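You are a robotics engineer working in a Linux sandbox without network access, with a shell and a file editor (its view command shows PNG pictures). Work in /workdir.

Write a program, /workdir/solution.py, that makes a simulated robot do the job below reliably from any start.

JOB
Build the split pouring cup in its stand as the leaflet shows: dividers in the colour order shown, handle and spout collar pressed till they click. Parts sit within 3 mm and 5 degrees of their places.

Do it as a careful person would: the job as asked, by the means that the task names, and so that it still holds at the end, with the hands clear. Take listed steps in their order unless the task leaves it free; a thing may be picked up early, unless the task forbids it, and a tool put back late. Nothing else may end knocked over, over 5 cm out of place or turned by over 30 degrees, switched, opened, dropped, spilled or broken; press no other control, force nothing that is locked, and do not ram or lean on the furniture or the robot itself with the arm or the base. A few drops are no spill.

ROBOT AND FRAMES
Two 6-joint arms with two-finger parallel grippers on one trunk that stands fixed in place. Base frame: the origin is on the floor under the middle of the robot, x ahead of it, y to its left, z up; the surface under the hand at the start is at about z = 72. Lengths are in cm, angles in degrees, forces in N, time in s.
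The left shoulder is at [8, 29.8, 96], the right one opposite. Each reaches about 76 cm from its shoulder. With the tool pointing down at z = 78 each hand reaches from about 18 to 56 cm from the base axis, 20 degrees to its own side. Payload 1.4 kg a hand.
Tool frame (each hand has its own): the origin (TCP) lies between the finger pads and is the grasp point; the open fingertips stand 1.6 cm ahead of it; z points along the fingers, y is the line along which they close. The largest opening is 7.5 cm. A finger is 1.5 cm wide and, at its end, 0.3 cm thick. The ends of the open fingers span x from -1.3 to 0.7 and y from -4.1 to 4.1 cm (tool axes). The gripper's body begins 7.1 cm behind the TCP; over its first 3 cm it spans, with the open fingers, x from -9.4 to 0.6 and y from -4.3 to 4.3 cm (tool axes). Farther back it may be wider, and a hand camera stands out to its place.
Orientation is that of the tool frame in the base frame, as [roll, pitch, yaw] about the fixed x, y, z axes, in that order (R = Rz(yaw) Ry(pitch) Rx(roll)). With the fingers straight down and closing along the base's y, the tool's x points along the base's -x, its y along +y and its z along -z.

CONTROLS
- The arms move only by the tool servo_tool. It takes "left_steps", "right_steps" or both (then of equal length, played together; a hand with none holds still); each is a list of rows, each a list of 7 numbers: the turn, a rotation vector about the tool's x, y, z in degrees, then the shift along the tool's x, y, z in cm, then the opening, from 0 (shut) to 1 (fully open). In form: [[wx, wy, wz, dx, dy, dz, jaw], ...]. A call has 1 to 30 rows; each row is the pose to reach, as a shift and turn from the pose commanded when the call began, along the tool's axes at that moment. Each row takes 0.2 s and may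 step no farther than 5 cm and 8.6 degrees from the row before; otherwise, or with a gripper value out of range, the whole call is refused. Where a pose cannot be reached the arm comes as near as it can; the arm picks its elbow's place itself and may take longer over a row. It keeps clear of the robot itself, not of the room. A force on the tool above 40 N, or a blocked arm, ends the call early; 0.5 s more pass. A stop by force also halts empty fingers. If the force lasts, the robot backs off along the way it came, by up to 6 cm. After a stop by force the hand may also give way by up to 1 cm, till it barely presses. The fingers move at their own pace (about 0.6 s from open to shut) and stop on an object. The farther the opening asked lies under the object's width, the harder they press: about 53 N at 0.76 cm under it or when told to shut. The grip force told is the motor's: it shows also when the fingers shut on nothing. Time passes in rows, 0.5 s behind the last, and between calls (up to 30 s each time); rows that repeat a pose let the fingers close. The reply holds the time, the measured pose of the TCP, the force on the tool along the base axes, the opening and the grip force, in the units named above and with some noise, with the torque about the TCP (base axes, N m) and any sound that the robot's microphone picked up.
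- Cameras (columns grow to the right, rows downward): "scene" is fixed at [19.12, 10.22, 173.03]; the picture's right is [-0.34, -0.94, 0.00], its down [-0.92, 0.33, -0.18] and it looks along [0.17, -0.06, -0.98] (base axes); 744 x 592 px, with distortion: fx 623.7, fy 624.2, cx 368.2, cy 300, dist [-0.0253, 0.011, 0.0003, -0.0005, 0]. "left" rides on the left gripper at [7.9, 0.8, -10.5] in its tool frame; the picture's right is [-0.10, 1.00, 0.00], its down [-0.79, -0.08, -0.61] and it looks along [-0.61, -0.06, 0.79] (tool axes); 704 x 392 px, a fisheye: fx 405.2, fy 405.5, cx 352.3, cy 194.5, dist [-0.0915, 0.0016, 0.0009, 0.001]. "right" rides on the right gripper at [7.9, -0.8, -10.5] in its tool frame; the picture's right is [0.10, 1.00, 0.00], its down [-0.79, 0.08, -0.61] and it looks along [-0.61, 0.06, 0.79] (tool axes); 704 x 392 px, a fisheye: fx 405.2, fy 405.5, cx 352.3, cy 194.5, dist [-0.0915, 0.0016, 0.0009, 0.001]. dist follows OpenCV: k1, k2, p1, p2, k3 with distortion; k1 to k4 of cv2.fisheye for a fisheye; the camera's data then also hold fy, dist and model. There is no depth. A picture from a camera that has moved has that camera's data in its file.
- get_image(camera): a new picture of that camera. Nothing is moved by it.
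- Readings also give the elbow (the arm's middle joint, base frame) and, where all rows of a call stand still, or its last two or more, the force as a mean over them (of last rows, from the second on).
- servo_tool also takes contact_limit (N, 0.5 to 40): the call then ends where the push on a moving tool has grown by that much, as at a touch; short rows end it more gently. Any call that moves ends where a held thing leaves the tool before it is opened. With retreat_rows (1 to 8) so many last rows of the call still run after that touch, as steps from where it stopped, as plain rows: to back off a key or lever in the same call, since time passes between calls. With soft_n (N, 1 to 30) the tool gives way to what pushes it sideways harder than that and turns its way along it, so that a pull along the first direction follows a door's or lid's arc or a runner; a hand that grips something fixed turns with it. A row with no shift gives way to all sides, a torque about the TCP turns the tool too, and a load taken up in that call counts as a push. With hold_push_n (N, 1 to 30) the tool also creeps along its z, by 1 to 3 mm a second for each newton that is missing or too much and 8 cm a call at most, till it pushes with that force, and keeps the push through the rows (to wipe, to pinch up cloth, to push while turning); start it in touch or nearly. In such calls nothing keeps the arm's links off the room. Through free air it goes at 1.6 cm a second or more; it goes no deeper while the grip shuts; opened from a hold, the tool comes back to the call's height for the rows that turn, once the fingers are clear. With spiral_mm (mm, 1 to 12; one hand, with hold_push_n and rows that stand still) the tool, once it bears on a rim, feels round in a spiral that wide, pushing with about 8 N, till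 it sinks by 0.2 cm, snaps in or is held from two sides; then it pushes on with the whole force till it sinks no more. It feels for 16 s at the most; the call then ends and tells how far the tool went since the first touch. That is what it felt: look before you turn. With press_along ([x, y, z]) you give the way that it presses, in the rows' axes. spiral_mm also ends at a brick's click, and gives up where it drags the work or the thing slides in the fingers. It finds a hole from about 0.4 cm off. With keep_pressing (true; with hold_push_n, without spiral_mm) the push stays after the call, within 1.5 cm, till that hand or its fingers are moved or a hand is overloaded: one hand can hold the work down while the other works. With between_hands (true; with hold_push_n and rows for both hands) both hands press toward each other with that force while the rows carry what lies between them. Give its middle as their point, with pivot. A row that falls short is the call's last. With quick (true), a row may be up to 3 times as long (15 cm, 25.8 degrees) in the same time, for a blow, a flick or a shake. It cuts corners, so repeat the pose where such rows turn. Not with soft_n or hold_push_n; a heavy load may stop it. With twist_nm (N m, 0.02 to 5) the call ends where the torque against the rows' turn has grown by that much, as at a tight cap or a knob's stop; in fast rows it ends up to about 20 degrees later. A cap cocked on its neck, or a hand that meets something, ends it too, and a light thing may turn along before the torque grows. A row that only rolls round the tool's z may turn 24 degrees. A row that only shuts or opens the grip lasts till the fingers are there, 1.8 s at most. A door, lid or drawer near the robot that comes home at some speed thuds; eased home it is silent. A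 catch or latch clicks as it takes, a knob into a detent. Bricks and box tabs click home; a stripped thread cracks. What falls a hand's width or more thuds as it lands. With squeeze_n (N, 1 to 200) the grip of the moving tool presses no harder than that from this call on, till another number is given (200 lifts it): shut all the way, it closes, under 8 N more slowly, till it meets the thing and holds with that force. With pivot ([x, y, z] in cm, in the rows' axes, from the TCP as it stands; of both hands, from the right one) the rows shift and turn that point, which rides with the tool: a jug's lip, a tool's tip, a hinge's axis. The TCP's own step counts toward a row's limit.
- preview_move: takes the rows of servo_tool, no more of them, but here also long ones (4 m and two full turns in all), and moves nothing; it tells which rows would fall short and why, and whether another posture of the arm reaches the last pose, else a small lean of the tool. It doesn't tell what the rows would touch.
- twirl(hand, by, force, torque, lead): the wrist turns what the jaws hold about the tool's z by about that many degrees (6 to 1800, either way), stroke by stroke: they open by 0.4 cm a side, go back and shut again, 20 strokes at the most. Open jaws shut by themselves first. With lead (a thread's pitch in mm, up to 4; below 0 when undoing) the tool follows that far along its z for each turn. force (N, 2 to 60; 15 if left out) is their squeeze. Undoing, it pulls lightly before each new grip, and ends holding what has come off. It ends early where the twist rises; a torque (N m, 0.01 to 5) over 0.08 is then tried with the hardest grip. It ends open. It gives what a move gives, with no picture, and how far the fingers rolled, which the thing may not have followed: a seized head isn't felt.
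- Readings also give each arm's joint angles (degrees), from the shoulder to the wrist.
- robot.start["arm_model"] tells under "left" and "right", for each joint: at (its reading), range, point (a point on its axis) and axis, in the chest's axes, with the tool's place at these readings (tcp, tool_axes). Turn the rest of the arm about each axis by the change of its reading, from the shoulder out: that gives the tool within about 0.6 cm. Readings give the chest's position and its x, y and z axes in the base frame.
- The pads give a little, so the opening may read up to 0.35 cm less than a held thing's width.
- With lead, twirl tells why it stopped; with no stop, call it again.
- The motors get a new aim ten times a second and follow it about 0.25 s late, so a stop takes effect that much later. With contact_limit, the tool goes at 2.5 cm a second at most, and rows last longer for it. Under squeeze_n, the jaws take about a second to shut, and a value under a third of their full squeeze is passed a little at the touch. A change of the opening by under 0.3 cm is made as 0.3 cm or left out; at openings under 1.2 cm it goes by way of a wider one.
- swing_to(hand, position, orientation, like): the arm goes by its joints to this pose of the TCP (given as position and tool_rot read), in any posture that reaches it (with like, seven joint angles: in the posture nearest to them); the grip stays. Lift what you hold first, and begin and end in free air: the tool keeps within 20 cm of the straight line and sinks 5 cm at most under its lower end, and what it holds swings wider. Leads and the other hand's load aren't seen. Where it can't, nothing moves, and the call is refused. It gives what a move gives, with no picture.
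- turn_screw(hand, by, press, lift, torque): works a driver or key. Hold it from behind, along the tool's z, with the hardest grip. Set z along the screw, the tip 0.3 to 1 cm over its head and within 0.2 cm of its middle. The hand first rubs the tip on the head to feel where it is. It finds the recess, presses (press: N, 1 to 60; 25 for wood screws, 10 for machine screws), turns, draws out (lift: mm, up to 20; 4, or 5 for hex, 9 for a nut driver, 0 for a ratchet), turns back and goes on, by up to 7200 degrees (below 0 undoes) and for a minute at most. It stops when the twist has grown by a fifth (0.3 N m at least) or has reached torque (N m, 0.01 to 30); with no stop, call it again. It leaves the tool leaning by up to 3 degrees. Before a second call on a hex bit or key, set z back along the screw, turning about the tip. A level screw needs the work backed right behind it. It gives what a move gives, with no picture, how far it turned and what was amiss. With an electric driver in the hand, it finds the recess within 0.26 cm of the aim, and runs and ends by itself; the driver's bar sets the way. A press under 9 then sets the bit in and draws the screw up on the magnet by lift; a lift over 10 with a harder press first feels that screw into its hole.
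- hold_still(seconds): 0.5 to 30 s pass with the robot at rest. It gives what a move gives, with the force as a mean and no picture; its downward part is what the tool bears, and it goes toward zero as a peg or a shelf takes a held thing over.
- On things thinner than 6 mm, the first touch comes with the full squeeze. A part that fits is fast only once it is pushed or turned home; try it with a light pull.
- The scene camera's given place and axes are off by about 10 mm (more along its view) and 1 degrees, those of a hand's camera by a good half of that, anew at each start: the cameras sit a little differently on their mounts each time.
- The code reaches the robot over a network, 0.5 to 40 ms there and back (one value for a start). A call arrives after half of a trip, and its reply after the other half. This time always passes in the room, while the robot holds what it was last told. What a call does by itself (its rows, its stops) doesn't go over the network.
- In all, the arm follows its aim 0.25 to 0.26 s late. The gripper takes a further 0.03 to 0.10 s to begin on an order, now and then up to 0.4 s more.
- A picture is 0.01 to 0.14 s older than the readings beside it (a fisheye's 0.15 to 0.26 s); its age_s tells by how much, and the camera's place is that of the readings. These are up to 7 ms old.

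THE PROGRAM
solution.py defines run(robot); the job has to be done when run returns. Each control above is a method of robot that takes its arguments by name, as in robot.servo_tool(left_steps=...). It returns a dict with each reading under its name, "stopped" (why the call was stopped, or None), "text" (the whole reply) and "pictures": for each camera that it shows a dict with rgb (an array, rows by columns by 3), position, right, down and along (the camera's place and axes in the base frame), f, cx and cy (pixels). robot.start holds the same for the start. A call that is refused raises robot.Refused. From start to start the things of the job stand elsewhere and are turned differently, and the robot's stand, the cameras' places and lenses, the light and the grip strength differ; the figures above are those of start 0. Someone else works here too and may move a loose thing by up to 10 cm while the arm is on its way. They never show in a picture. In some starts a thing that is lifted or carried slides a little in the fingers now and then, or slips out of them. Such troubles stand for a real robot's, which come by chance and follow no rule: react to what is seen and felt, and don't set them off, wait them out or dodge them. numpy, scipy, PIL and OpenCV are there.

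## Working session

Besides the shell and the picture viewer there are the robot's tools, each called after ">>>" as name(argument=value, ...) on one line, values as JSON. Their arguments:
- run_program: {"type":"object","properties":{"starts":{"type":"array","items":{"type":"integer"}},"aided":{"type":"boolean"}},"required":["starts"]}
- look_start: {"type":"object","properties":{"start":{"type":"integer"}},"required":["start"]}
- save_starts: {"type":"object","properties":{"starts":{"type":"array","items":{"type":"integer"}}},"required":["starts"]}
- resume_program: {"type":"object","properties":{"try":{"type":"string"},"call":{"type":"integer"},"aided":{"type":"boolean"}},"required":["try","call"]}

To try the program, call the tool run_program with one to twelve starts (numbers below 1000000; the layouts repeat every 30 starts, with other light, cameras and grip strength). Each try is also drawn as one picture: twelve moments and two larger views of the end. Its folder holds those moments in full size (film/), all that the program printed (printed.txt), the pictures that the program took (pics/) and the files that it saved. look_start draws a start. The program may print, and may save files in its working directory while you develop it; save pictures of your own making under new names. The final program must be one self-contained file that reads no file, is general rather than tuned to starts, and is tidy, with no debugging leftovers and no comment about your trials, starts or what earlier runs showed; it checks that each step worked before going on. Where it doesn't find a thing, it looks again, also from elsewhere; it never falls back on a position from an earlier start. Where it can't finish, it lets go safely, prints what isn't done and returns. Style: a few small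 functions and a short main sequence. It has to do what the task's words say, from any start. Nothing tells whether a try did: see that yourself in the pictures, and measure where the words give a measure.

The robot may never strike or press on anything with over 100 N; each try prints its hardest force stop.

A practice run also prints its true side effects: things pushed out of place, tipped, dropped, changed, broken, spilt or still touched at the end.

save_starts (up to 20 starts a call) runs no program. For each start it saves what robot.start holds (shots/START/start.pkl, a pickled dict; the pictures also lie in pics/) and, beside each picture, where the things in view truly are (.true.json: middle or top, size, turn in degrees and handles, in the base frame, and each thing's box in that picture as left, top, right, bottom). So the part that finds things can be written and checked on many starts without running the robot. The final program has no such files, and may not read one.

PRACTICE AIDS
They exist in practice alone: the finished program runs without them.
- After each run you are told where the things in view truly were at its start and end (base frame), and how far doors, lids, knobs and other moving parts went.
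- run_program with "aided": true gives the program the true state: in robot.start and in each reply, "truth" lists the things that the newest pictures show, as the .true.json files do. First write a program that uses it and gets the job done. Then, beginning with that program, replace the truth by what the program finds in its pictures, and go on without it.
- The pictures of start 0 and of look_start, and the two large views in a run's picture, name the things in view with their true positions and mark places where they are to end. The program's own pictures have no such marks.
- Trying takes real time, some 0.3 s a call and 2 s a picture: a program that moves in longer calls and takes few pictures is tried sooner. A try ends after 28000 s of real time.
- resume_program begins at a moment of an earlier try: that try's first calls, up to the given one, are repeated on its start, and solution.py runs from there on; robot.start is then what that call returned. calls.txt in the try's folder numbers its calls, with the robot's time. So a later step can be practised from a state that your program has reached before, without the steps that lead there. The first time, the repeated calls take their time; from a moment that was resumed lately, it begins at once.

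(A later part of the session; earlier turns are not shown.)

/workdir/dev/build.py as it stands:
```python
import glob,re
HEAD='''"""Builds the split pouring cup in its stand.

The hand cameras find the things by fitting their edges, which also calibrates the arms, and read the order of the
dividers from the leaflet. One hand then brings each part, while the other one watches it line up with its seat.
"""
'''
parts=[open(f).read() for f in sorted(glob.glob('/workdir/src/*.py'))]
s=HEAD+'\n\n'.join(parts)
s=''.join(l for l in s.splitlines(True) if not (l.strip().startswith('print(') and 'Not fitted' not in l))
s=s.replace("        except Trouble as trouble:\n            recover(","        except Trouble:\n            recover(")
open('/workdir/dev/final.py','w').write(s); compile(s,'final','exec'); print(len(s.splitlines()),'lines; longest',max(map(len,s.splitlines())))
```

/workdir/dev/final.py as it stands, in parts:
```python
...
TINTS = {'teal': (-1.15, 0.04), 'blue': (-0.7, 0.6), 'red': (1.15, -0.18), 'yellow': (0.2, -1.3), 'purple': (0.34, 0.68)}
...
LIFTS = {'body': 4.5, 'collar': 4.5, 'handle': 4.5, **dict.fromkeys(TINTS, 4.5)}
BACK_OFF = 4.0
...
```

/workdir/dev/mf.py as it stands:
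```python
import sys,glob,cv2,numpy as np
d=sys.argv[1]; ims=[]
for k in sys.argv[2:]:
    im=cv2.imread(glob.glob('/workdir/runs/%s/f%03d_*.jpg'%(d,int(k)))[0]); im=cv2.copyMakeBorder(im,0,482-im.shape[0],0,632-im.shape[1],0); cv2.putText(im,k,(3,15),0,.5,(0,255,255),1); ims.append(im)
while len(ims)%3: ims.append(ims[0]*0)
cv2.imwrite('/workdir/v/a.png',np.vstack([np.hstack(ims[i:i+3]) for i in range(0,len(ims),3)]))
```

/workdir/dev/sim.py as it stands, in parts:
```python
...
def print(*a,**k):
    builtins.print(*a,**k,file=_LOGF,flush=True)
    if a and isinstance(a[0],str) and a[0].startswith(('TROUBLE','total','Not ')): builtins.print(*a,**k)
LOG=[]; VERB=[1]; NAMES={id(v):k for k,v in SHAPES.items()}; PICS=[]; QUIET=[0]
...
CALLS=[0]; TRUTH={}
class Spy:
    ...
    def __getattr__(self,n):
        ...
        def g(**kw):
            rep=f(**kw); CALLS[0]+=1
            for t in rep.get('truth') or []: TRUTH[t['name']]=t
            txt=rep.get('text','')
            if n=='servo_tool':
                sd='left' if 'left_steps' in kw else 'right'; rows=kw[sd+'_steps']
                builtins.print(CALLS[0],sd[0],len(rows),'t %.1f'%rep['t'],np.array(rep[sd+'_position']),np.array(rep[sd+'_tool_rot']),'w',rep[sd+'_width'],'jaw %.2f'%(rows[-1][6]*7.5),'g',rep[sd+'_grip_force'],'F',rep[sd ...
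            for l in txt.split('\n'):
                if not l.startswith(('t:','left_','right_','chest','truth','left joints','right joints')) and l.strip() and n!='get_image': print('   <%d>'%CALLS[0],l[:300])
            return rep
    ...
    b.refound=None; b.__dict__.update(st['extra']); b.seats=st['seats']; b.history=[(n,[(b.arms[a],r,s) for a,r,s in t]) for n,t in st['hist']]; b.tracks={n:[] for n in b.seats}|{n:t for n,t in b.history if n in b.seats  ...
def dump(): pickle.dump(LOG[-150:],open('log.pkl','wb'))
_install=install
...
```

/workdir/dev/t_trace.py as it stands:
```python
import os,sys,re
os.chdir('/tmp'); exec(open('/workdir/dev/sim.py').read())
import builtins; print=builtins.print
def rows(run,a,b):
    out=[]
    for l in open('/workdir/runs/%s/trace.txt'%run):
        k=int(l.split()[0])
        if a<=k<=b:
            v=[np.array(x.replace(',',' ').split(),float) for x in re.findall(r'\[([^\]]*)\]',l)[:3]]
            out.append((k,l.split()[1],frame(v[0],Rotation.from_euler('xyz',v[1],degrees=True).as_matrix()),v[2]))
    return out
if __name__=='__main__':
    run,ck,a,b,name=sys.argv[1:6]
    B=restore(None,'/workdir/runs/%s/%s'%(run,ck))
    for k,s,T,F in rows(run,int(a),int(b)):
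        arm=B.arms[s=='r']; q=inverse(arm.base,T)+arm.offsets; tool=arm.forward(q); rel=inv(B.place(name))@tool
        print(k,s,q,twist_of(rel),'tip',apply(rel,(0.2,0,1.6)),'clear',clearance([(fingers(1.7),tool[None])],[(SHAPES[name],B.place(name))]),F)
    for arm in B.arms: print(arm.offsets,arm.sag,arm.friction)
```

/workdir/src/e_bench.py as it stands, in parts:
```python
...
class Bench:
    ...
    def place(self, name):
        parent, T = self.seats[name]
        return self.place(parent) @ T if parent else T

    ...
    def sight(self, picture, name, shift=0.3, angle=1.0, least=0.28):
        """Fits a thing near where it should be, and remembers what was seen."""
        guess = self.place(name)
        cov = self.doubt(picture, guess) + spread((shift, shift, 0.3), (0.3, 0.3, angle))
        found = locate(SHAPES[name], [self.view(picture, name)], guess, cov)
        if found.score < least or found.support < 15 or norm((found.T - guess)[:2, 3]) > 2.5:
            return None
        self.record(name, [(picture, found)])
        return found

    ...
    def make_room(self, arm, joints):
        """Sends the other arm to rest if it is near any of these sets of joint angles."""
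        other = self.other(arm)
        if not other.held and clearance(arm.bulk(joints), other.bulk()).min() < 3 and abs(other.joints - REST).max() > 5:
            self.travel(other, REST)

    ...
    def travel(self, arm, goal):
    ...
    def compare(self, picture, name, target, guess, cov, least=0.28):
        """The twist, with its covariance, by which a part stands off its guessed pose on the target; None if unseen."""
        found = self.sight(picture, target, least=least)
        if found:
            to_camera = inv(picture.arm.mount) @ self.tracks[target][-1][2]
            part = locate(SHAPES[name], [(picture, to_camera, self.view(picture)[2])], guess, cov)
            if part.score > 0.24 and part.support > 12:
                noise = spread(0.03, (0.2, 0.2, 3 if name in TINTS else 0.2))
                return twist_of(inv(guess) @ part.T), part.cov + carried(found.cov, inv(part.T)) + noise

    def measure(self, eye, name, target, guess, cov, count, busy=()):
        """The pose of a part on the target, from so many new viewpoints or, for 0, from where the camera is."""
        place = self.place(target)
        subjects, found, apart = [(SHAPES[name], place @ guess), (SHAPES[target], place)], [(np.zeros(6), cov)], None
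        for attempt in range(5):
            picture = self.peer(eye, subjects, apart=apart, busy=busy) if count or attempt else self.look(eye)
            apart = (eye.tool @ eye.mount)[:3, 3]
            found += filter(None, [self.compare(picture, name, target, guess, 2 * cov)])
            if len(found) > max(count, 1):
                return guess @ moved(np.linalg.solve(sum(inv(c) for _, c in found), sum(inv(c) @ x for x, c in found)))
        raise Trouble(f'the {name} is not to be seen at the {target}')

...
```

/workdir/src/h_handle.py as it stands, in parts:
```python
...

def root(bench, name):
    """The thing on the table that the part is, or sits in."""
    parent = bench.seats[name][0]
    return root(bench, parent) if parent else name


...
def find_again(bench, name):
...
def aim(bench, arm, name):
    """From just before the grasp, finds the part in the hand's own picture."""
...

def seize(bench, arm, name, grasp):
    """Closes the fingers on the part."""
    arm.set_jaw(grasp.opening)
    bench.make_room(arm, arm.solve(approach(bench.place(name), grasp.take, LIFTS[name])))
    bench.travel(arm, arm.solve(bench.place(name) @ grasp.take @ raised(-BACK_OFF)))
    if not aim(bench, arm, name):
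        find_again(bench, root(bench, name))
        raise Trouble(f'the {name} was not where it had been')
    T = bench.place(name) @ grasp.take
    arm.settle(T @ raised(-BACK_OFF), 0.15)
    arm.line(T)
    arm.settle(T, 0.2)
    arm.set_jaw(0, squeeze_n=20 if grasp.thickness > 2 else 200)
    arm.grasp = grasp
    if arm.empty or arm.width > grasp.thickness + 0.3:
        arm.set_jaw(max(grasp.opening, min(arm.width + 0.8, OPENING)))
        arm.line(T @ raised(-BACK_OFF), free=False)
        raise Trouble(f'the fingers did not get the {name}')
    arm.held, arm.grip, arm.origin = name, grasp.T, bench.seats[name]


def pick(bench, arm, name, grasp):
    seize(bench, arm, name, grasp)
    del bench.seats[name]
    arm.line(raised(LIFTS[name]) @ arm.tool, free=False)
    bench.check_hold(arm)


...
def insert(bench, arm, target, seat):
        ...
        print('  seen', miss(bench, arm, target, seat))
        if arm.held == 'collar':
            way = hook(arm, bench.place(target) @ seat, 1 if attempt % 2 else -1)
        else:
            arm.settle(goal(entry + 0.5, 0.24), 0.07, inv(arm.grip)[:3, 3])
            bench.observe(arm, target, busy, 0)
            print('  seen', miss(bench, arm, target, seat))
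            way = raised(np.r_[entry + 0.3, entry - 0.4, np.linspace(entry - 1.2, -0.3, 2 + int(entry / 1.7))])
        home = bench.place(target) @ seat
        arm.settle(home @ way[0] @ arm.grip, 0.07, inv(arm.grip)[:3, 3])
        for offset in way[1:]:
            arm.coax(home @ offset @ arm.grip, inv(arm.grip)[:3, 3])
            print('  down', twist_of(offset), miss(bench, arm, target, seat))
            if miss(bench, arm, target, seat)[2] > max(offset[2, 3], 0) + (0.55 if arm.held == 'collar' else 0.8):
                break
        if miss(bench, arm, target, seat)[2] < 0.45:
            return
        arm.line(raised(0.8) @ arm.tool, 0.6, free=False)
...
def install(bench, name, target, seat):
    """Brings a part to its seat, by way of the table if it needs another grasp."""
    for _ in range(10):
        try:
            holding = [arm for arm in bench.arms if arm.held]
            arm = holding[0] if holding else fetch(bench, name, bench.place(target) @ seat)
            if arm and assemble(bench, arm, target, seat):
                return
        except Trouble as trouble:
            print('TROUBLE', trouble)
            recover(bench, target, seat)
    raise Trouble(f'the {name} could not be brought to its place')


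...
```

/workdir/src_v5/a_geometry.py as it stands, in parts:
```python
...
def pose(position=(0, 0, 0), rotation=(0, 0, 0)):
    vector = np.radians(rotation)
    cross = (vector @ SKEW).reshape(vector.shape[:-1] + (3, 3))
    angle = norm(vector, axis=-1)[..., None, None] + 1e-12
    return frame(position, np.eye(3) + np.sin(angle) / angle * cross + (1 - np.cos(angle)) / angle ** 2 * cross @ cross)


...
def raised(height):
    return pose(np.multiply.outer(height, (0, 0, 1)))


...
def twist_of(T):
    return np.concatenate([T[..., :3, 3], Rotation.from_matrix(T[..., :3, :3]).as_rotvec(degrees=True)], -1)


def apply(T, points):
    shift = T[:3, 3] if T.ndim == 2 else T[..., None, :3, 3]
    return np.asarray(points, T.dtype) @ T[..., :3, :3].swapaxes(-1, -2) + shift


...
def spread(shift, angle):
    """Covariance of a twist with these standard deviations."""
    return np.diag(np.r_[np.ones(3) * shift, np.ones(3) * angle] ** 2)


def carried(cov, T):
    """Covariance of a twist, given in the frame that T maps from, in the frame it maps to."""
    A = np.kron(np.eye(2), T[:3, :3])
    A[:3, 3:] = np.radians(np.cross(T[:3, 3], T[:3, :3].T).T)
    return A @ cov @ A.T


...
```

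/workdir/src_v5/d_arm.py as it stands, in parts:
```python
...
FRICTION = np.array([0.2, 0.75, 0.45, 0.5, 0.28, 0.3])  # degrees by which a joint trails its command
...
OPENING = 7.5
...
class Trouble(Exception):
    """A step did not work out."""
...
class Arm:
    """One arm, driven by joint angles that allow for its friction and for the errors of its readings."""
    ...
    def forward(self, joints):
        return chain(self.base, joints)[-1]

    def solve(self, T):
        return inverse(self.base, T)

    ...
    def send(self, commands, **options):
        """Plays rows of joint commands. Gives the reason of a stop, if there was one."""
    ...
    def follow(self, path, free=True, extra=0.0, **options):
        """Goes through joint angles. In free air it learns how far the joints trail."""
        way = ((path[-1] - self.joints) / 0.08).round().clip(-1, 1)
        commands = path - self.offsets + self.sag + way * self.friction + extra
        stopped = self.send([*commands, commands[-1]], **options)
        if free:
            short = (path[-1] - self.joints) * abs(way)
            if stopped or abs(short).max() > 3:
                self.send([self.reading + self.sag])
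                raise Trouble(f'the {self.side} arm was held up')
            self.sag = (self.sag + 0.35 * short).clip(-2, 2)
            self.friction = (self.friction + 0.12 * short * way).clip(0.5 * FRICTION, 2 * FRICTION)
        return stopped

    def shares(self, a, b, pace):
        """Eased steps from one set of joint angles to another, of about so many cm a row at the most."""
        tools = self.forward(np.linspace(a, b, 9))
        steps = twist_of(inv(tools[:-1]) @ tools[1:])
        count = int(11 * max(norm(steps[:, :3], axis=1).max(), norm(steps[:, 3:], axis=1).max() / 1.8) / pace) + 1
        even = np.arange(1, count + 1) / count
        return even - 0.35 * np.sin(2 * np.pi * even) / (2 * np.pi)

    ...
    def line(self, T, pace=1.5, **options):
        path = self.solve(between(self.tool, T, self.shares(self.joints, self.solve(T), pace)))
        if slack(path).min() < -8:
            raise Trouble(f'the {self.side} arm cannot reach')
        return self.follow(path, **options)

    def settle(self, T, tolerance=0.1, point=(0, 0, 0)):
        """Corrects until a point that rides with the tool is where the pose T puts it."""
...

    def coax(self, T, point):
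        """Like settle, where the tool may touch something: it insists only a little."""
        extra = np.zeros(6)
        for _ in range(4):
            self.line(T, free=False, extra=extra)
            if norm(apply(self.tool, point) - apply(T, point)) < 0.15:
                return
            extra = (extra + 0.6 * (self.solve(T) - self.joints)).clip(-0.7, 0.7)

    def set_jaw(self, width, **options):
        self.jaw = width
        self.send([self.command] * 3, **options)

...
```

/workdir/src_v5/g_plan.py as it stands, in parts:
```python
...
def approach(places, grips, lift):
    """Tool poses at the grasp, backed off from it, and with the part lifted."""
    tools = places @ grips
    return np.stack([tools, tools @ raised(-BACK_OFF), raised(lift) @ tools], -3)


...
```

```bash
cd /workdir; sed -n 50,62p runs/046_start126/log.txt | cut -c1-200; sed -n 82,96p runs/046_start126/log.txt | cut -c1-200; ls runs/046_start126 | grep trouble; echo; sed -n 26,112p runs/046_start133/log.txt | cut -c1-200;  ls runs/046_start133 | grep trouble
```

```text
   f019 <109> l blue 29 0.42 [ 0.04  0.23 -0.31  0.82 -0.2  -0.01]
== checkpoint blue_picked call 109 589 s
   f020 <115> l blue 36 0.52 [ 0.05  0.07 -0.02  0.1  -0.23  0.05]
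   f021 <117> r body 251 0.76 [ 0.13 -0.32  0.02 -0.49  0.17  1.08]
   f022 <117> r blue 76 0.66 [ 0.27 -0.26  0.21 -1.09  0.09 -0.55]
   f023 <120> r body 176 0.78 [-0.02  0.22  0.13  0.32  0.35 -0.07]
   f024 <120> r blue 74 0.59 [ 0.01 -0.21  0.08 -0.95  0.16 -0.67]
  seen [ 0.1  -0.2   8.6  -1.35 -0.11 -0.15]
TROUBLE the left arm does not get to its place
== checkpoint trouble call 130 633 s
   f025 <134> r stand 220 0.66 [ 0.1  -0.24 -0.05 -0.31  0.27  0.41]
== checkpoint blue_picked call 134 647 s
   f026 <137> l blue 36 0.51 [ 0.04  0.13 -0.    0.58 -0.18  0.02]
   f035 <191> l holder 173 0.66 [ 0.42 -0.25 -0.31  0.7  -0.69 -0.48]
plan yellow left [  -0.     -0.46    9.74 -102.8   102.8    39.46] False
   f036 <195> l holder 50 0.44 [-0.4   0.2   0.09  0.28  0.01  1.  ]
holder 0 2 [[143.0, 52.0]] 1
holder 1 2 [[143.0, 52.0]] 2
found holder [  47.46    6.45   71.88   -0.     -0.   -133.37]
TROUBLE the yellow was not where it had been
== checkpoint trouble call 200 778 s
   f037 <203> l holder 157 0.59 [ 0.09 -0.26  0.06 -0.42 -0.24  0.32]
plan yellow left [  -0.     -0.46    9.74 -102.8   102.8    39.46] False
   f038 <206> l holder 61 0.58 [0.11 0.16 0.06 0.5  0.04 0.33]
   f039 <206> l yellow 25 0.30 [-0.18  0.05  0.04 -0.07  1.27 -0.14]
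   f040 <212> l yellow 26 0.39 [ 0.01  0.28 -0.01  0.6  -0.05 -0.07]
== checkpoint yellow_picked call 212 805 s
   f041 <220> l yellow 37 0.53 [ 0.03  0.18 -0.03  0.34 -0.11 -0.02]
ck130_trouble.pkl
ck200_trouble.pkl

plan body right [   4.16   -0.18    8.48 -144.14   18.98   91.83] False
   f001 <22> r body 149 0.77 [-0.55 -0.81  0.09 -0.28  0.94 -0.32]
   f002 <28> r body 43 0.80 [-0.74 -0.33 -0.13 -2.26  0.69  0.39]
== checkpoint body_picked call 28 491 s
   f003 <34> r body 46 0.86 [ 0.3  -0.03 -0.19 -0.19 -2.51 -0.38]
   f004 <36> l stand 113 0.41 [ 0.07  0.55  0.26 -0.04 -0.49 -0.69]
   f005 <36> l body 200 0.72 [ 0.73  0.07  0.29  0.97 -0.35  0.85]
   f006 <38> l stand 65 0.40 [-0.02  0.09  0.08 -0.2   0.03  0.23]
   f007 <38> l body 314 0.75 [ 0.75  0.    0.24  1.06 -0.87  0.58]
  seen [ 1.13 -1.33  2.23  0.4  -3.26  0.26]
   f008 <49> l stand 29 0.28 [ 0.58  1.96  0.66  1.67 -0.81  0.52]
   f009 <49> l body 209 0.52 [ 0.05 -1.22 -0.07  0.69  0.17  0.48]
  seen [ 0.09 -1.15  1.75  0.03  0.04  0.09]
TROUBLE the right arm does not get to its place
== checkpoint trouble call 59 543 s
   f010 <62> l stand 158 0.43 [ 0.38 -0.59  0.4   0.28 -0.53 -0.04]
   f011 <67> r body 43 0.80 [-0.02 -0.1  -0.03 -0.84 -0.43 -0.39]
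   f012 <77> l body 275 0.72 [ 0.58  1.15 -0.07  0.12  0.    0.42]
plan body right [  3.57   0.     8.21 161.78   0.   -78.91] False
   f013 <81> r body 150 0.64 [-0.37 -1.1  -0.09 -0.17  0.12 -0.3 ]
   f014 <89> r body 45 0.80 [ 0.08 -0.01  0.01 -0.12 -0.15 -0.39]
== checkpoint body_picked call 89 602 s
   f015 <95> r body 50 0.88 [-0.01 -0.    0.04  0.02  0.24 -0.04]
   f016 <98> l stand 91 0.37 [ 0.2   0.29 -0.16  0.23 -0.04 -0.18]
   f017 <98> l body 210 0.66 [ 0.29  0.26  0.38  0.31 -0.27  0.64]
   f018 <101> l stand 115 0.39 [ 0.12 -0.23  0.02 -0.06 -0.45 -0.25]
   f019 <101> l body 224 0.67 [ 0.23  0.26  0.49  0.66 -0.14  0.71]
  seen [ 0.2  -0.82  2.86  0.51  0.19  0.18]
   f020 <112> l stand 116 0.43 [ 0.53  0.17  0.27 -0.05 -0.49 -0.31]
   f021 <112> l body 215 0.63 [ 0.1   0.17 -0.02 -0.01  0.09 -0.07]
  seen [-0.21 -0.09  2.24  0.11  0.32  0.  ]
  down [0.   0.   1.05 0.   0.   0.  ] [-0.24 -0.06  1.28 -0.    0.44  0.06]
  down [0.   0.   0.25 0.   0.   0.  ] [-0.27 -0.06  1.19 -0.08  0.85  0.21]
   f022 <129> r body 51 0.91 [-0.03 -0.06  0.02 -0.43  0.19 -0.2 ]
   f023 <131> l stand 82 0.39 [ 0.23  0.42  0.27  0.32 -0.22 -0.06]
   f024 <131> l body 178 0.64 [ 0.12  0.19 -0.05  0.2  -0.19  0.16]
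   f025 <134> l stand 64 0.35 [ 0.21  0.12  0.43  0.54 -0.02 -0.02]
   f026 <134> l body 195 0.61 [ 0.1  -0.03 -0.57 -0.31 -0.56  0.1 ]
  seen [ 0.23 -1.2   1.94 -0.56 -0.12 -0.22]
   f027 <138> l stand 115 0.52 [ 0.46  0.43  0.09  0.32 -0.5  -0.14]
   f028 <138> l body 194 0.61 [-0.05 -0.05  0.01  0.08  0.04  0.17]
  seen [-0.01 -0.3   1.88  0.06 -0.04 -0.01]
  down [0.   0.   1.05 0.   0.   0.  ] [-0.05  0.01  1.14 -0.07 -0.02  0.05]
  down [0.   0.   0.25 0.   0.   0.  ] [-0.15 -0.1   0.98 -0.08  0.48  0.22]
  down [-0.  -0.  -0.3  0.   0.   0. ] [-0.16 -0.15  0.92 -0.24  0.7   0.36]
   f029 <155> r body 58 0.91 [-0.04 -0.29  0.02  0.19  0.23  3.25]
   f030 <159> l stand 98 0.79 [ 0.72  0.34  0.15 -0.03 -0.78  0.33]
   f031 <159> l body 218 0.62 [ 0.14  0.34 -0.07 -0.15 -0.43 -3.26]
   f032 <163> l stand 71 0.30 [-0.11  0.15 -0.07  0.05 -0.15 -0.64]
   f033 <163> l body 228 0.67 [ 0.21  0.25 -0.    0.26 -0.18 -3.39]
  seen [ 0.16 -1.15  2.43  0.39  0.24  0.62]
   f034 <165> l stand 98 0.37 [ 0.75  0.52  0.14 -0.16 -0.19 -0.62]
   f035 <165> l body 209 0.62 [-0.06 -0.11  0.05  0.28 -0.2  -0.28]
  seen [-0.02 -0.33  2.01  0.34 -0.1   0.09]
  down [0.   0.   1.05 0.   0.   0.  ] [-0.07 -0.03  1.26 -0.13  0.26  0.11]
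  down [0.   0.   0.25 0.   0.   0.  ] [-0.19 -0.25  1.17 -0.37  0.79  0.5 ]
   f036 <179> r body 58 0.91 [ 0.   -0.24  0.   -0.35 -0.    3.04]
   f037 <181> l stand 111 0.40 [ 0.39  0.2   0.18  0.09 -0.18  0.01]
   f038 <181> l body 166 0.68 [ 0.01  0.5  -0.05 -0.21 -0.06 -3.34]
   f039 <183> l stand 106 0.40 [ 0.4   0.04  0.   -0.06 -0.42 -0.39]
   f040 <183> l body 219 0.69 [ 0.07  0.49 -0.04  0.4  -0.35 -3.36]
  seen [-0.11 -0.97  2.25 -0.25  0.3   0.23]
   f041 <187> l stand 116 0.43 [ 0.74  0.5   0.16  0.15 -0.35 -0.32]
   f042 <187> l body 199 0.64 [-0.01 -0.03  0.04 -0.17 -0.01 -0.57]
  seen [ 0.01 -0.3   1.93  0.12 -0.08 -0.14]
  down [0.   0.   1.05 0.   0.   0.  ] [-0.13  0.01  1.22  0.2   0.24  0.08]
  down [0.   0.   0.25 0.   0.   0.  ] [-0.15  0.03  1.07  0.05  0.55  0.01]
TROUBLE the body does not go into the stand
== checkpoint trouble call 204 811 s
   f043 <208> l stand 170 0.53 [ 1.1   0.49 -0.04  0.19 -0.64 -0.1 ]
   f044 <211> r body 44 0.77 [ 0.03  0.01 -0.03 -0.15 -0.19  0.93]
   f045 <219> l body 255 0.68 [ 0.49  0.49 -0.13 -0.24 -0.07 -0.65]
plan body right [  3.53   0.     8.27 164.44   0.   -73.21] False
   f046 <222> r body 137 0.58 [-0.27 -0.07 -0.08 -0.21  0.33 -0.77]
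   f047 <231> r body 185 0.83 [-0.3  -0.02  0.08 -0.3  -0.85  0.11]
== checkpoint body_picked call 231 866 s
   f048 <236> r body 200 0.86 [-0.01 -0.24  0.03  0.01  0.11  2.48]
   f049 <238> l stand 88 0.40 [-0.32  0.24  0.13  0.3   0.12 -0.09]
   f050 <238> l body 209 0.64 [ 0.76  0.2   0.2   0.31  0.71 -1.25]
   f051 <242> l stand 79 0.38 [ 0.27 -0.13  0.2  -0.3  -0.44  0.02]
   f052 <242> l body 233 0.70 [ 0.91  0.26  0.07  0.39  0.82 -1.19]
  seen [ 0.68 -1.14  2.52  0.25  1.    1.26]
   f053 <253> l stand 95 0.41 [ 0.88  0.27  0.31  0.05 -1.22 -0.31]
   f054 <253> l body 223 0.66 [-0.01  0.01  0.08 -0.13  0.92  0.27]
  seen [-0.01 -0.25  1.88 -0.15  0.13 -0.12]
  down [0.   0.   1.05 0.   0.   0.  ] [-0.03  0.02  1.    0.01 -0.07  0.06]
  down [0.   0.   0.25 0.   0.   0.  ] [-0.03  0.02  0.21  0.02 -0.07 -0.04]
ck204_trouble.pkl
ck59_trouble.pkl
```

```bash
cd /workdir; python dev/mf.py 046_start133 16 20 27 30 34 41 43 49 53
```

```text
(no output)
```

View /workdir/v/a.png

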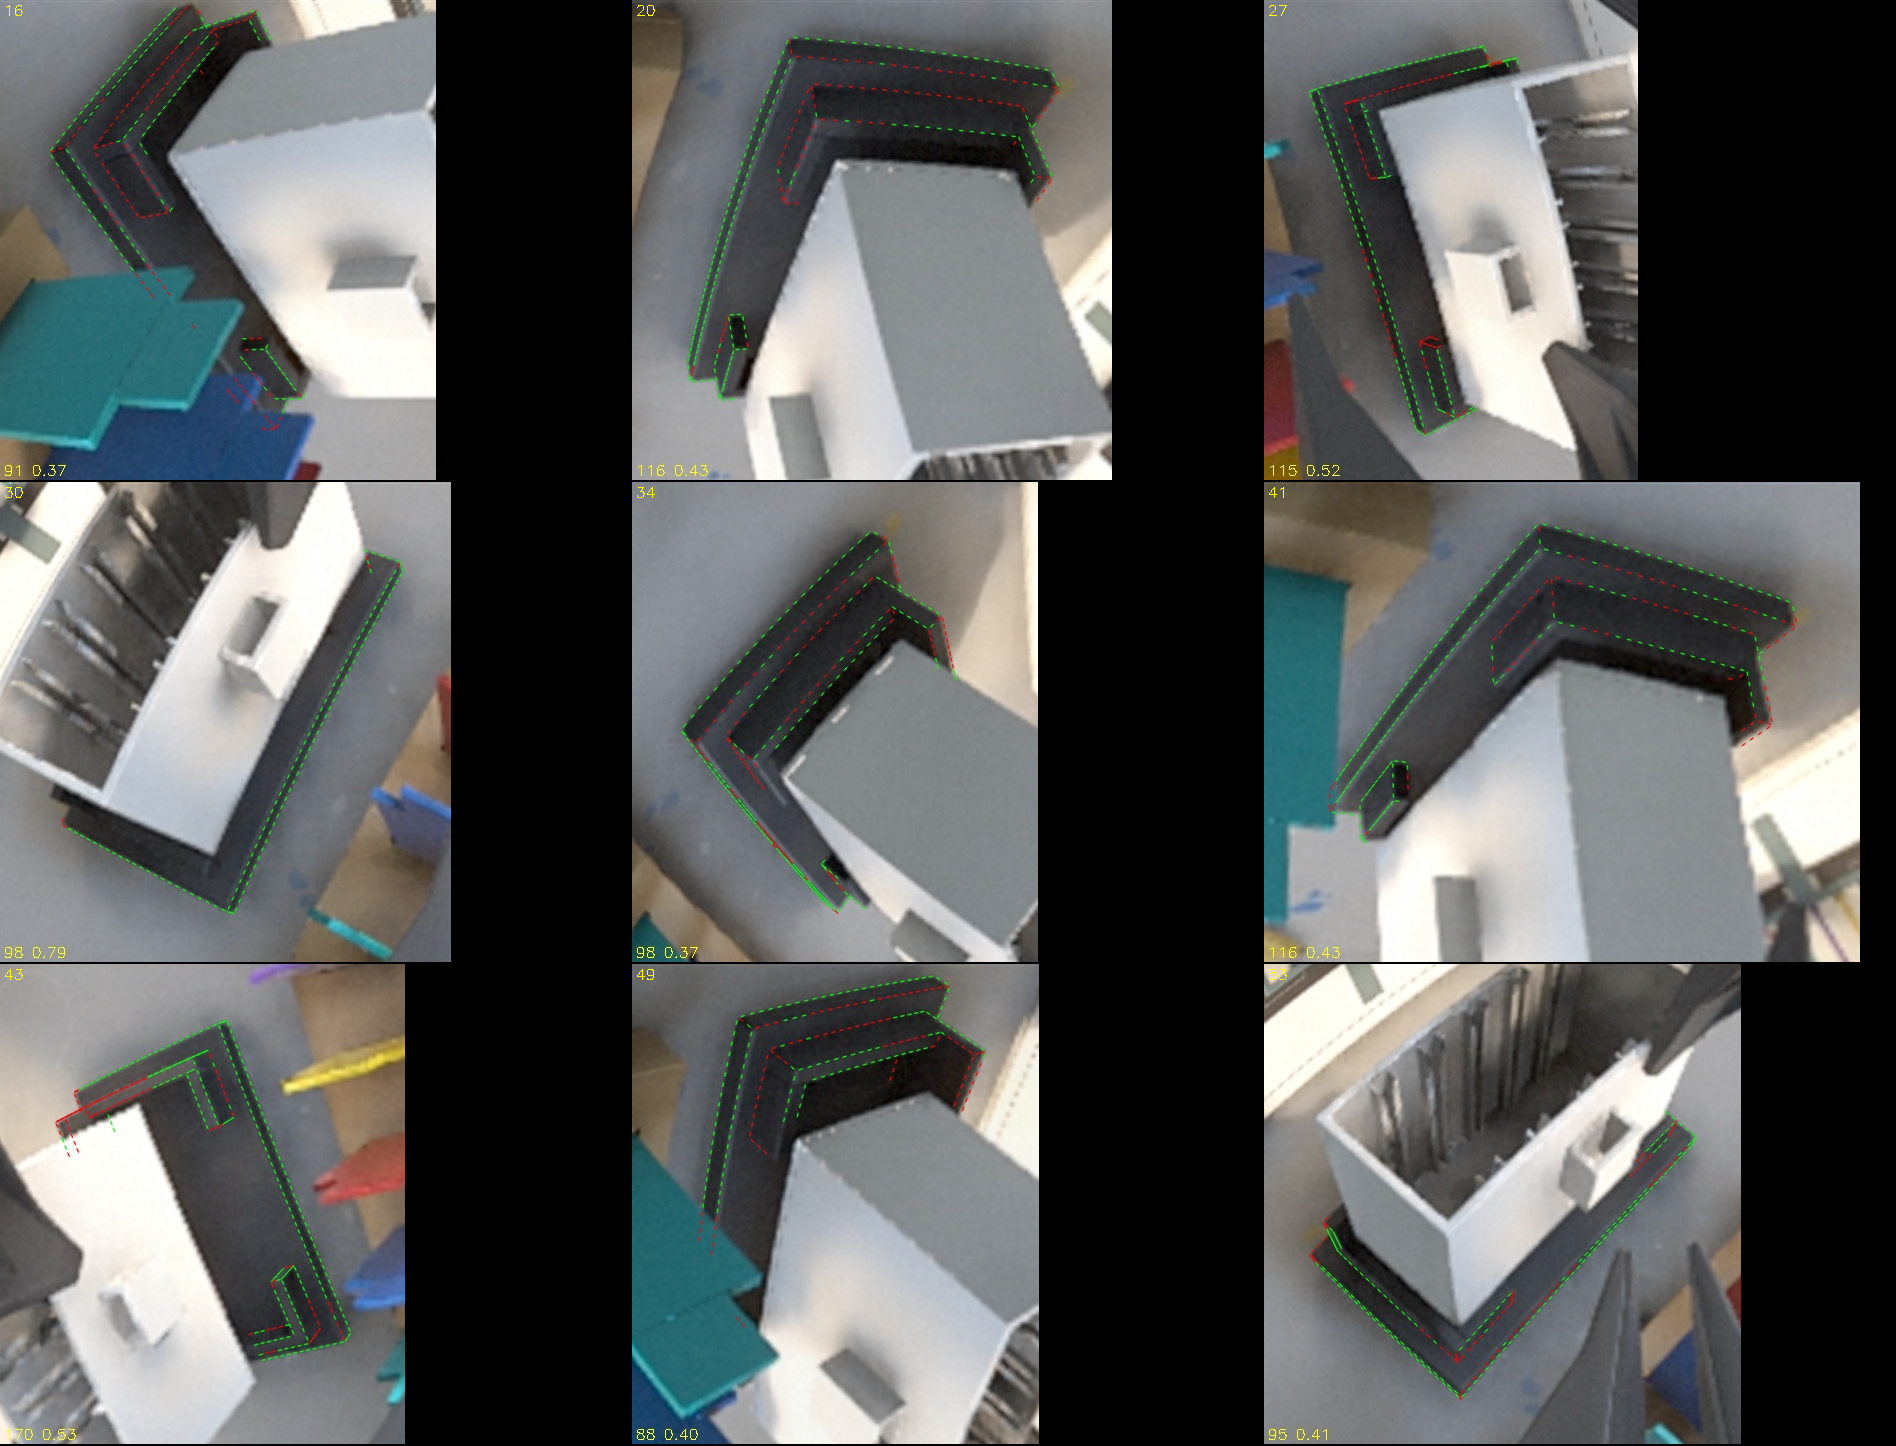

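```bash
cd /workdir; OMP_NUM_THREADS=1 python dev/t_trace.py 046_start126 ck130_trouble.pkl 110 130 body | cut -c1-200; cat runs/046_start*/log.txt | grep -E "^   f[0-9]" | awk '{n=$4; if(n~/blue|yellow|purple|teal|red/) n="div"; print n,$5,$6}' | python -c "
import sys,collections,numpy as np
d=collections.defaultdict(list)
for l in sys.stdin:
    n,a,b=l.split(); d[n].append((float(a),float(b)))
for n,v in d.items():
    v=np.array(v); print(n,len(v),'support',np.sort(v[:,0])[:14],'score',np.sort(v[:,1])[:14])
"
```

```text
110 l [-19.46  21.22  96.51  20.22 -15.14 -18.25] [  -0.31  -11.61   20.99 -103.9   100.33   43.67] tip [ -0.39 -10.64  19.7 ] clear [5.] [-0.4  0.3 -2.3]
111 l [-21.92  33.1   65.29  40.57 -15.73 -17.77] [  -0.22   -6.09   26.75 -101.93  102.     40.95] tip [-0.23 -5.14 25.45] clear [5.] [-4.9  1.7 -2.1]
112 l [-20.96  53.13  41.23  45.27 -16.45 -18.64] [  -3.53   -0.69   22.12 -102.04  102.25   40.41] tip [-3.53  0.26 20.81] clear [5.] [-6.6  1.6 -3.9]
113 l [-20.84  53.35  48.    38.82 -16.47 -18.9 ] [  -3.74   -0.57   18.86 -102.29  102.6    39.92] tip [-3.73  0.36 17.54] clear [5.] [ 7.7 -3.2  0.8]
114 l [-20.8   53.08  48.09  38.84 -16.59 -18.8 ] [  -3.73   -0.59   19.08 -102.2   102.39   40.02] tip [-3.73  0.35 17.77] clear [5.] [ 1.6 -0.9 -0.9]
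116 r [ 48.58  43.64 115.31 -63.42 -37.16  93.87] [  7.1   -4.27  19.9  -82.06 -51.35  37.63] tip [ 5.87 -3.23 19.8 ] clear [5.] [-1.4 -2.8  2.1]
118 r [ 47.29  41.9  116.03 -61.96 -35.82  93.96] [  7.27  -3.32  20.53 -82.29 -51.77  37.35] tip [ 6.04 -2.28 20.43] clear [5.] [ 1.5  1.9 -1.1]
119 r [ 18.16  40.76 114.39 -47.36  41.98 110.55] [  5.93   3.99  17.82 -60.41 -95.82  68.18] tip [ 4.38  3.72 17.48] clear [5.] [ 0.   0.3 -1.5]
121 l [-20.69  51.49  51.    36.06 -16.9  -18.75] [  -3.79   -0.52   19.41 -101.2   101.74   41.45] tip [-3.8   0.45 18.12] clear [5.] [ 3.9 -2.9  1.1]
122 l [-20.53  51.04  52.21  35.23 -16.97 -18.49] [  -3.86   -0.66   19.26 -101.45  101.32   41.44] tip [-3.86  0.31 17.97] clear [5.] [ 5.2 -3.1 -0.1]
123 l [-20.69  51.21  52.    34.99 -16.87 -18.7 ] [  -3.81   -0.48   19.26 -101.05  101.59   41.83] tip [-3.81  0.5  17.98] clear [5.] [-5.7  1.5 -1.9]
124 l [-20.51  51.71  51.97  35.86 -17.13 -18.71] [  -3.78   -0.83   18.6  -101.83  101.84   40.25] tip [-3.77  0.12 17.3 ] clear [5.] [ 0.7 -0.8  1.1]
125 l [-20.6   51.33  52.43  35.16 -16.94 -18.44] [  -3.76   -0.7    18.83 -101.71  101.48   40.93] tip [-3.76  0.26 17.54] clear [5.] [ 5.4 -1.6  0. ]
126 l [-20.54  51.3   51.83  35.21 -17.24 -18.64] [  -3.84   -0.53   19.25 -101.02  101.4    41.46] tip [-3.84  0.45 17.97] clear [5.] [-2.2 -0.2 -0.8]
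127 l [-20.56  51.36  52.27  35.57 -17.14 -18.43] [  -3.7    -0.79   18.82 -101.78  101.49   40.47] tip [-3.7   0.17 17.52] clear [5.] [ 4.3 -1.3  0.2]
128 l [-20.58  51.09  51.69  34.65 -16.89 -18.52] [  -4.     -0.31   19.67 -100.8   101.06   42.65] tip [-4.02  0.69 18.4 ] clear [5.] [ 0.2  0.2 -0.6]
129 l [-20.5   51.46  52.21  35.5  -17.06 -18.53] [  -3.81   -0.78   18.77 -101.81  101.55   40.62] tip [-3.81  0.18 17.47] clear [5.] [-3.4  2.   0.7]
130 l [-20.7   51.02  50.69  35.62 -16.88 -18.53] [  -3.88   -0.25   20.2  -100.6   101.13   42.74] tip [-3.9   0.74 18.93] clear [5.] [ 4.  -0.8 -0.1]
[-0.16 -0.07  0.35  2.58  0.8   0.13] [ 0.13 -0.38  0.8  -0.65 -0.06  0.15] [0.12 0.97 0.57 0.57 0.22 0.26]
[-0.2   0.46  0.19  2.51 -0.29 -1.21] [-0.07 -0.09 -0.06  0.05  0.14  0.03] [0.27 0.77 0.61 0.69 0.43 0.32]
body 319 support [36. 42. 42. 43. 43. 44. 45. 46. 47. 50. 51. 58. 58. 72.] score [0.19 0.33 0.43 0.45 0.46 0.46 0.48 0.48 0.5  0.5  0.5  0.51 0.52 0.53]
stand 51 support [29. 64. 65. 65. 71. 71. 79. 82. 85. 87. 88. 90. 91. 91.] score [0.26 0.28 0.3  0.34 0.34 0.35 0.35 0.36 0.37 0.37 0.37 0.37 0.38 0.39]
holder 98 support [50. 55. 56. 57. 59. 61. 61. 63. 63. 63. 64. 65. 66. 66.] score [0.44 0.53 0.54 0.55 0.55 0.55 0.56 0.56 0.56 0.58 0.58 0.58 0.59 0.59]
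div 283 support [15. 17. 19. 19. 20. 20. 21. 22. 22. 22. 22. 22. 23. 23.] score [0.26 0.26 0.26 0.26 0.28 0.28 0.28 0.29 0.29 0.29 0.29 0.29 0.3  0.3 ]
handle 48 support [67. 68. 68. 68. 70. 73. 76. 79. 79. 79. 81. 84. 86. 88.] score [0.34 0.35 0.37 0.39 0.4  0.41 0.41 0.41 0.42 0.42 0.43 0.43 0.44 0.45]
collar 68 support [ 37.  45.  63.  80.  99. 115. 127. 130. 133. 134. 141. 154. 158. 159.] score [0.06 0.09 0.32 0.35 0.38 0.39 0.4  0.4  0.41 0.41 0.41 0.42 0.43 0.43]
```

```bash
cd /workdir; python - <<'E'
s=open('src/d_arm.py').read()
old=s[s.index("        way = ((path[-1] - self.joints) / 0.08)"):s.index("    def shares(")]
new='''        move = path[-1] - self.joints
        way = (move / 0.08).round().clip(-1, 1)
        commands = path - self.offsets + self.sag + way * self.friction + extra
        stopped = self.send([*commands, commands[-1]], **options)
        if free:
            if stopped or norm(twist_of(inv(self.tool) @ self.forward(path[-1])) / np.repeat((2.2, 6), 3)) > 1:
                self.send([self.reading + self.sag])
                raise Trouble(f'the {self.side} arm was held up')
            short = (path[-1] - self.joints).clip(-1, 1) * abs(way)
            self.sag = (self.sag + 0.32 * short).clip(-2, 2)
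            gain = np.where(abs(move) < 2, 0.25, 0.1)
            self.friction = (self.friction + gain * short * way).clip(0.3 * FRICTION, 2 * FRICTION)
        return stopped

'''
s=s.replace(old,new)
s=s.replace('''        for _ in range(10):
            self.line(T)
            error = norm((apply(self.tool, point) - apply(T, point)) * [1, 1, 0.5])
            if error < tolerance:
                return
        if error > 0.4:
            raise Trouble(f'the {self.side} arm does not get to its place')
''','''        for attempt in range(12):
            self.line(T)
            error = norm((apply(self.tool, point) - apply(T, point)) * [1, 1, 0.5])
            if error < tolerance + 0.04 * max(attempt - 4, 0):
                return
            if error > 0.7 and attempt > 3:
                break
        raise Trouble(f'the {self.side} arm does not get to its place')
''')
s=s.replace("    def coax(self, T, point):","    def coax(self, T, point=(0, 0, 0), pace=1.5):").replace("self.line(T, free=False, extra=extra)","self.line(T, pace, free=False, extra=extra)")
open('src/d_arm.py','w').write(s)

s=open('src/h_handle.py').read()
old=s[s.index("def seize("):s.index("def pick(")]
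new='''def reach_in(arm, T):
    """Brings the open fingers in to the pose T, a little at a time. Tells whether nothing stood in their way."""
    arm.settle(T @ raised(-BACK_OFF), 0.15)
    for stop in T @ raised(np.linspace(-BACK_OFF, 0, 5)[1:]):
        arm.coax(stop, pace=0.6)
        if norm((arm.tool - stop)[:3, 3]) > 0.75:
            return False
    return True


def seize(bench, arm, name, grasp):
    """Closes the fingers on the part."""
    arm.grasp = grasp
    arm.set_jaw(grasp.opening)
    bench.make_room(arm, arm.solve(approach(bench.place(name), grasp.take, LIFTS[name])))
    bench.travel(arm, arm.solve(bench.place(name) @ grasp.take @ raised(-BACK_OFF)))
    if not aim(bench, arm, name):
        find_again(bench, root(bench, name))
        raise Trouble(f'the {name} was not where it had been')
    T = bench.place(name) @ grasp.take
    if reach_in(arm, T):
        arm.set_jaw(0, squeeze_n=20 if grasp.thickness > 2 else 200)
        if not arm.empty and arm.width < grasp.thickness + 0.3:
            arm.held, arm.grip, arm.origin = name, grasp.T, bench.seats[name]
            return
        arm.set_jaw(max(grasp.opening, min(arm.width + 0.8, OPENING)))
    arm.line(T @ raised(-BACK_OFF), 0.8, free=False)
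    raise Trouble(f'the fingers did not get the {name}')


'''
s=s.replace(old,new)
s=s.replace("        home = bench.place(target) @ seat\n        arm.settle(home @ way[0]","        home = bench.place(target) @ seat @ pose(NUDGES[attempt])\n        arm.settle(home @ way[0]")
s=s.replace("\n\ndef root(","NUDGES = (0, 0, 0), (0, 0, 0), (0.15, 0.04, 0), (-0.15, 0.04, 0)  # for the tries at a seat\n\n\ndef root(",1)
open('src/h_handle.py','w').write(s)

s=open('src/e_bench.py').read()
s=s.replace("found.support < 15 or norm","found.support < 35 or norm")
old=s[s.index("            if part.score > 0.24"):s.index("    def measure(")]
new='''            off = twist_of(inv(guess) @ part.T)
            if part.score > 0.24 and part.support > 12 and off @ inv(cov) @ off < 40:
                noise = spread(0.03, (0.2, 0.2, 3 if name in TINTS else 0.2))
                return off, part.cov + carried(found.cov, inv(part.T)) + noise

'''
s=s.replace(old,new)
open('src/e_bench.py','w').write(s)

s=open('dev/sim.py').read()
s=s.replace("def dump(): pickle.dump(LOG[-150:],open('log.pkl','wb'))","""MOVES=[]
_follow=Arm.follow
def _f(self,path,free=True,extra=0.,**o):
    rec=dict(call=CALLS[0],side=self.side,free=free,goal=path[-1]-self.offsets,before=self.reading,cmd0=self.command,held=self.held,n=len(path),sag=self.sag,fr=self.friction)
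    try: return _follow(self,path,free,extra,**o)
    finally: MOVES.append(rec|dict(cmd=self.command,after=self.reading))
Arm.follow=_f
def dump(): pickle.dump(LOG[-150:],open('log.pkl','wb')); pickle.dump(MOVES,open('moves.pkl','wb'))""")
s=s.replace("if not l.startswith(('t:','left_',","if not l.startswith(('stops so far','t:','left_',")
open('dev/sim.py','w').write(s)
E
sed -n 1,12p src/h_handle.py; python dev/build.py
```

```text
# ---------------------------------------------------------------- handling

HOOK = [  # a corner of the collar: how far it stands out in x and y, how high; the collar's tilts about x and y
    (0.55, 0.55, 1.3, 6, 5), (0.55, 0.55, 0.2, 6, 5), (0.55, -0.35, 0.2, 6, 5), (0.55, -0.3, 0.25, 3, 5),
    (0.55, -0.1, 0.15, 0, 5), (-0.5, 0, 0.15, 0, 5), (-0.5, 0, 0.15, 0, 2.5), (-0.4, 0, 0.15, 0, 0), (0, 0, -0.3, 0, 0)]
NUDGES = (0, 0, 0), (0, 0, 0), (0.15, 0.04, 0), (-0.15, 0.04, 0)  # for the tries at a seat


def root(bench, name):
    """The thing on the table that the part is, or sits in."""
    parent = bench.seats[name][0]
    return root(bench, parent) if parent else name
1392 lines; longest 128
```

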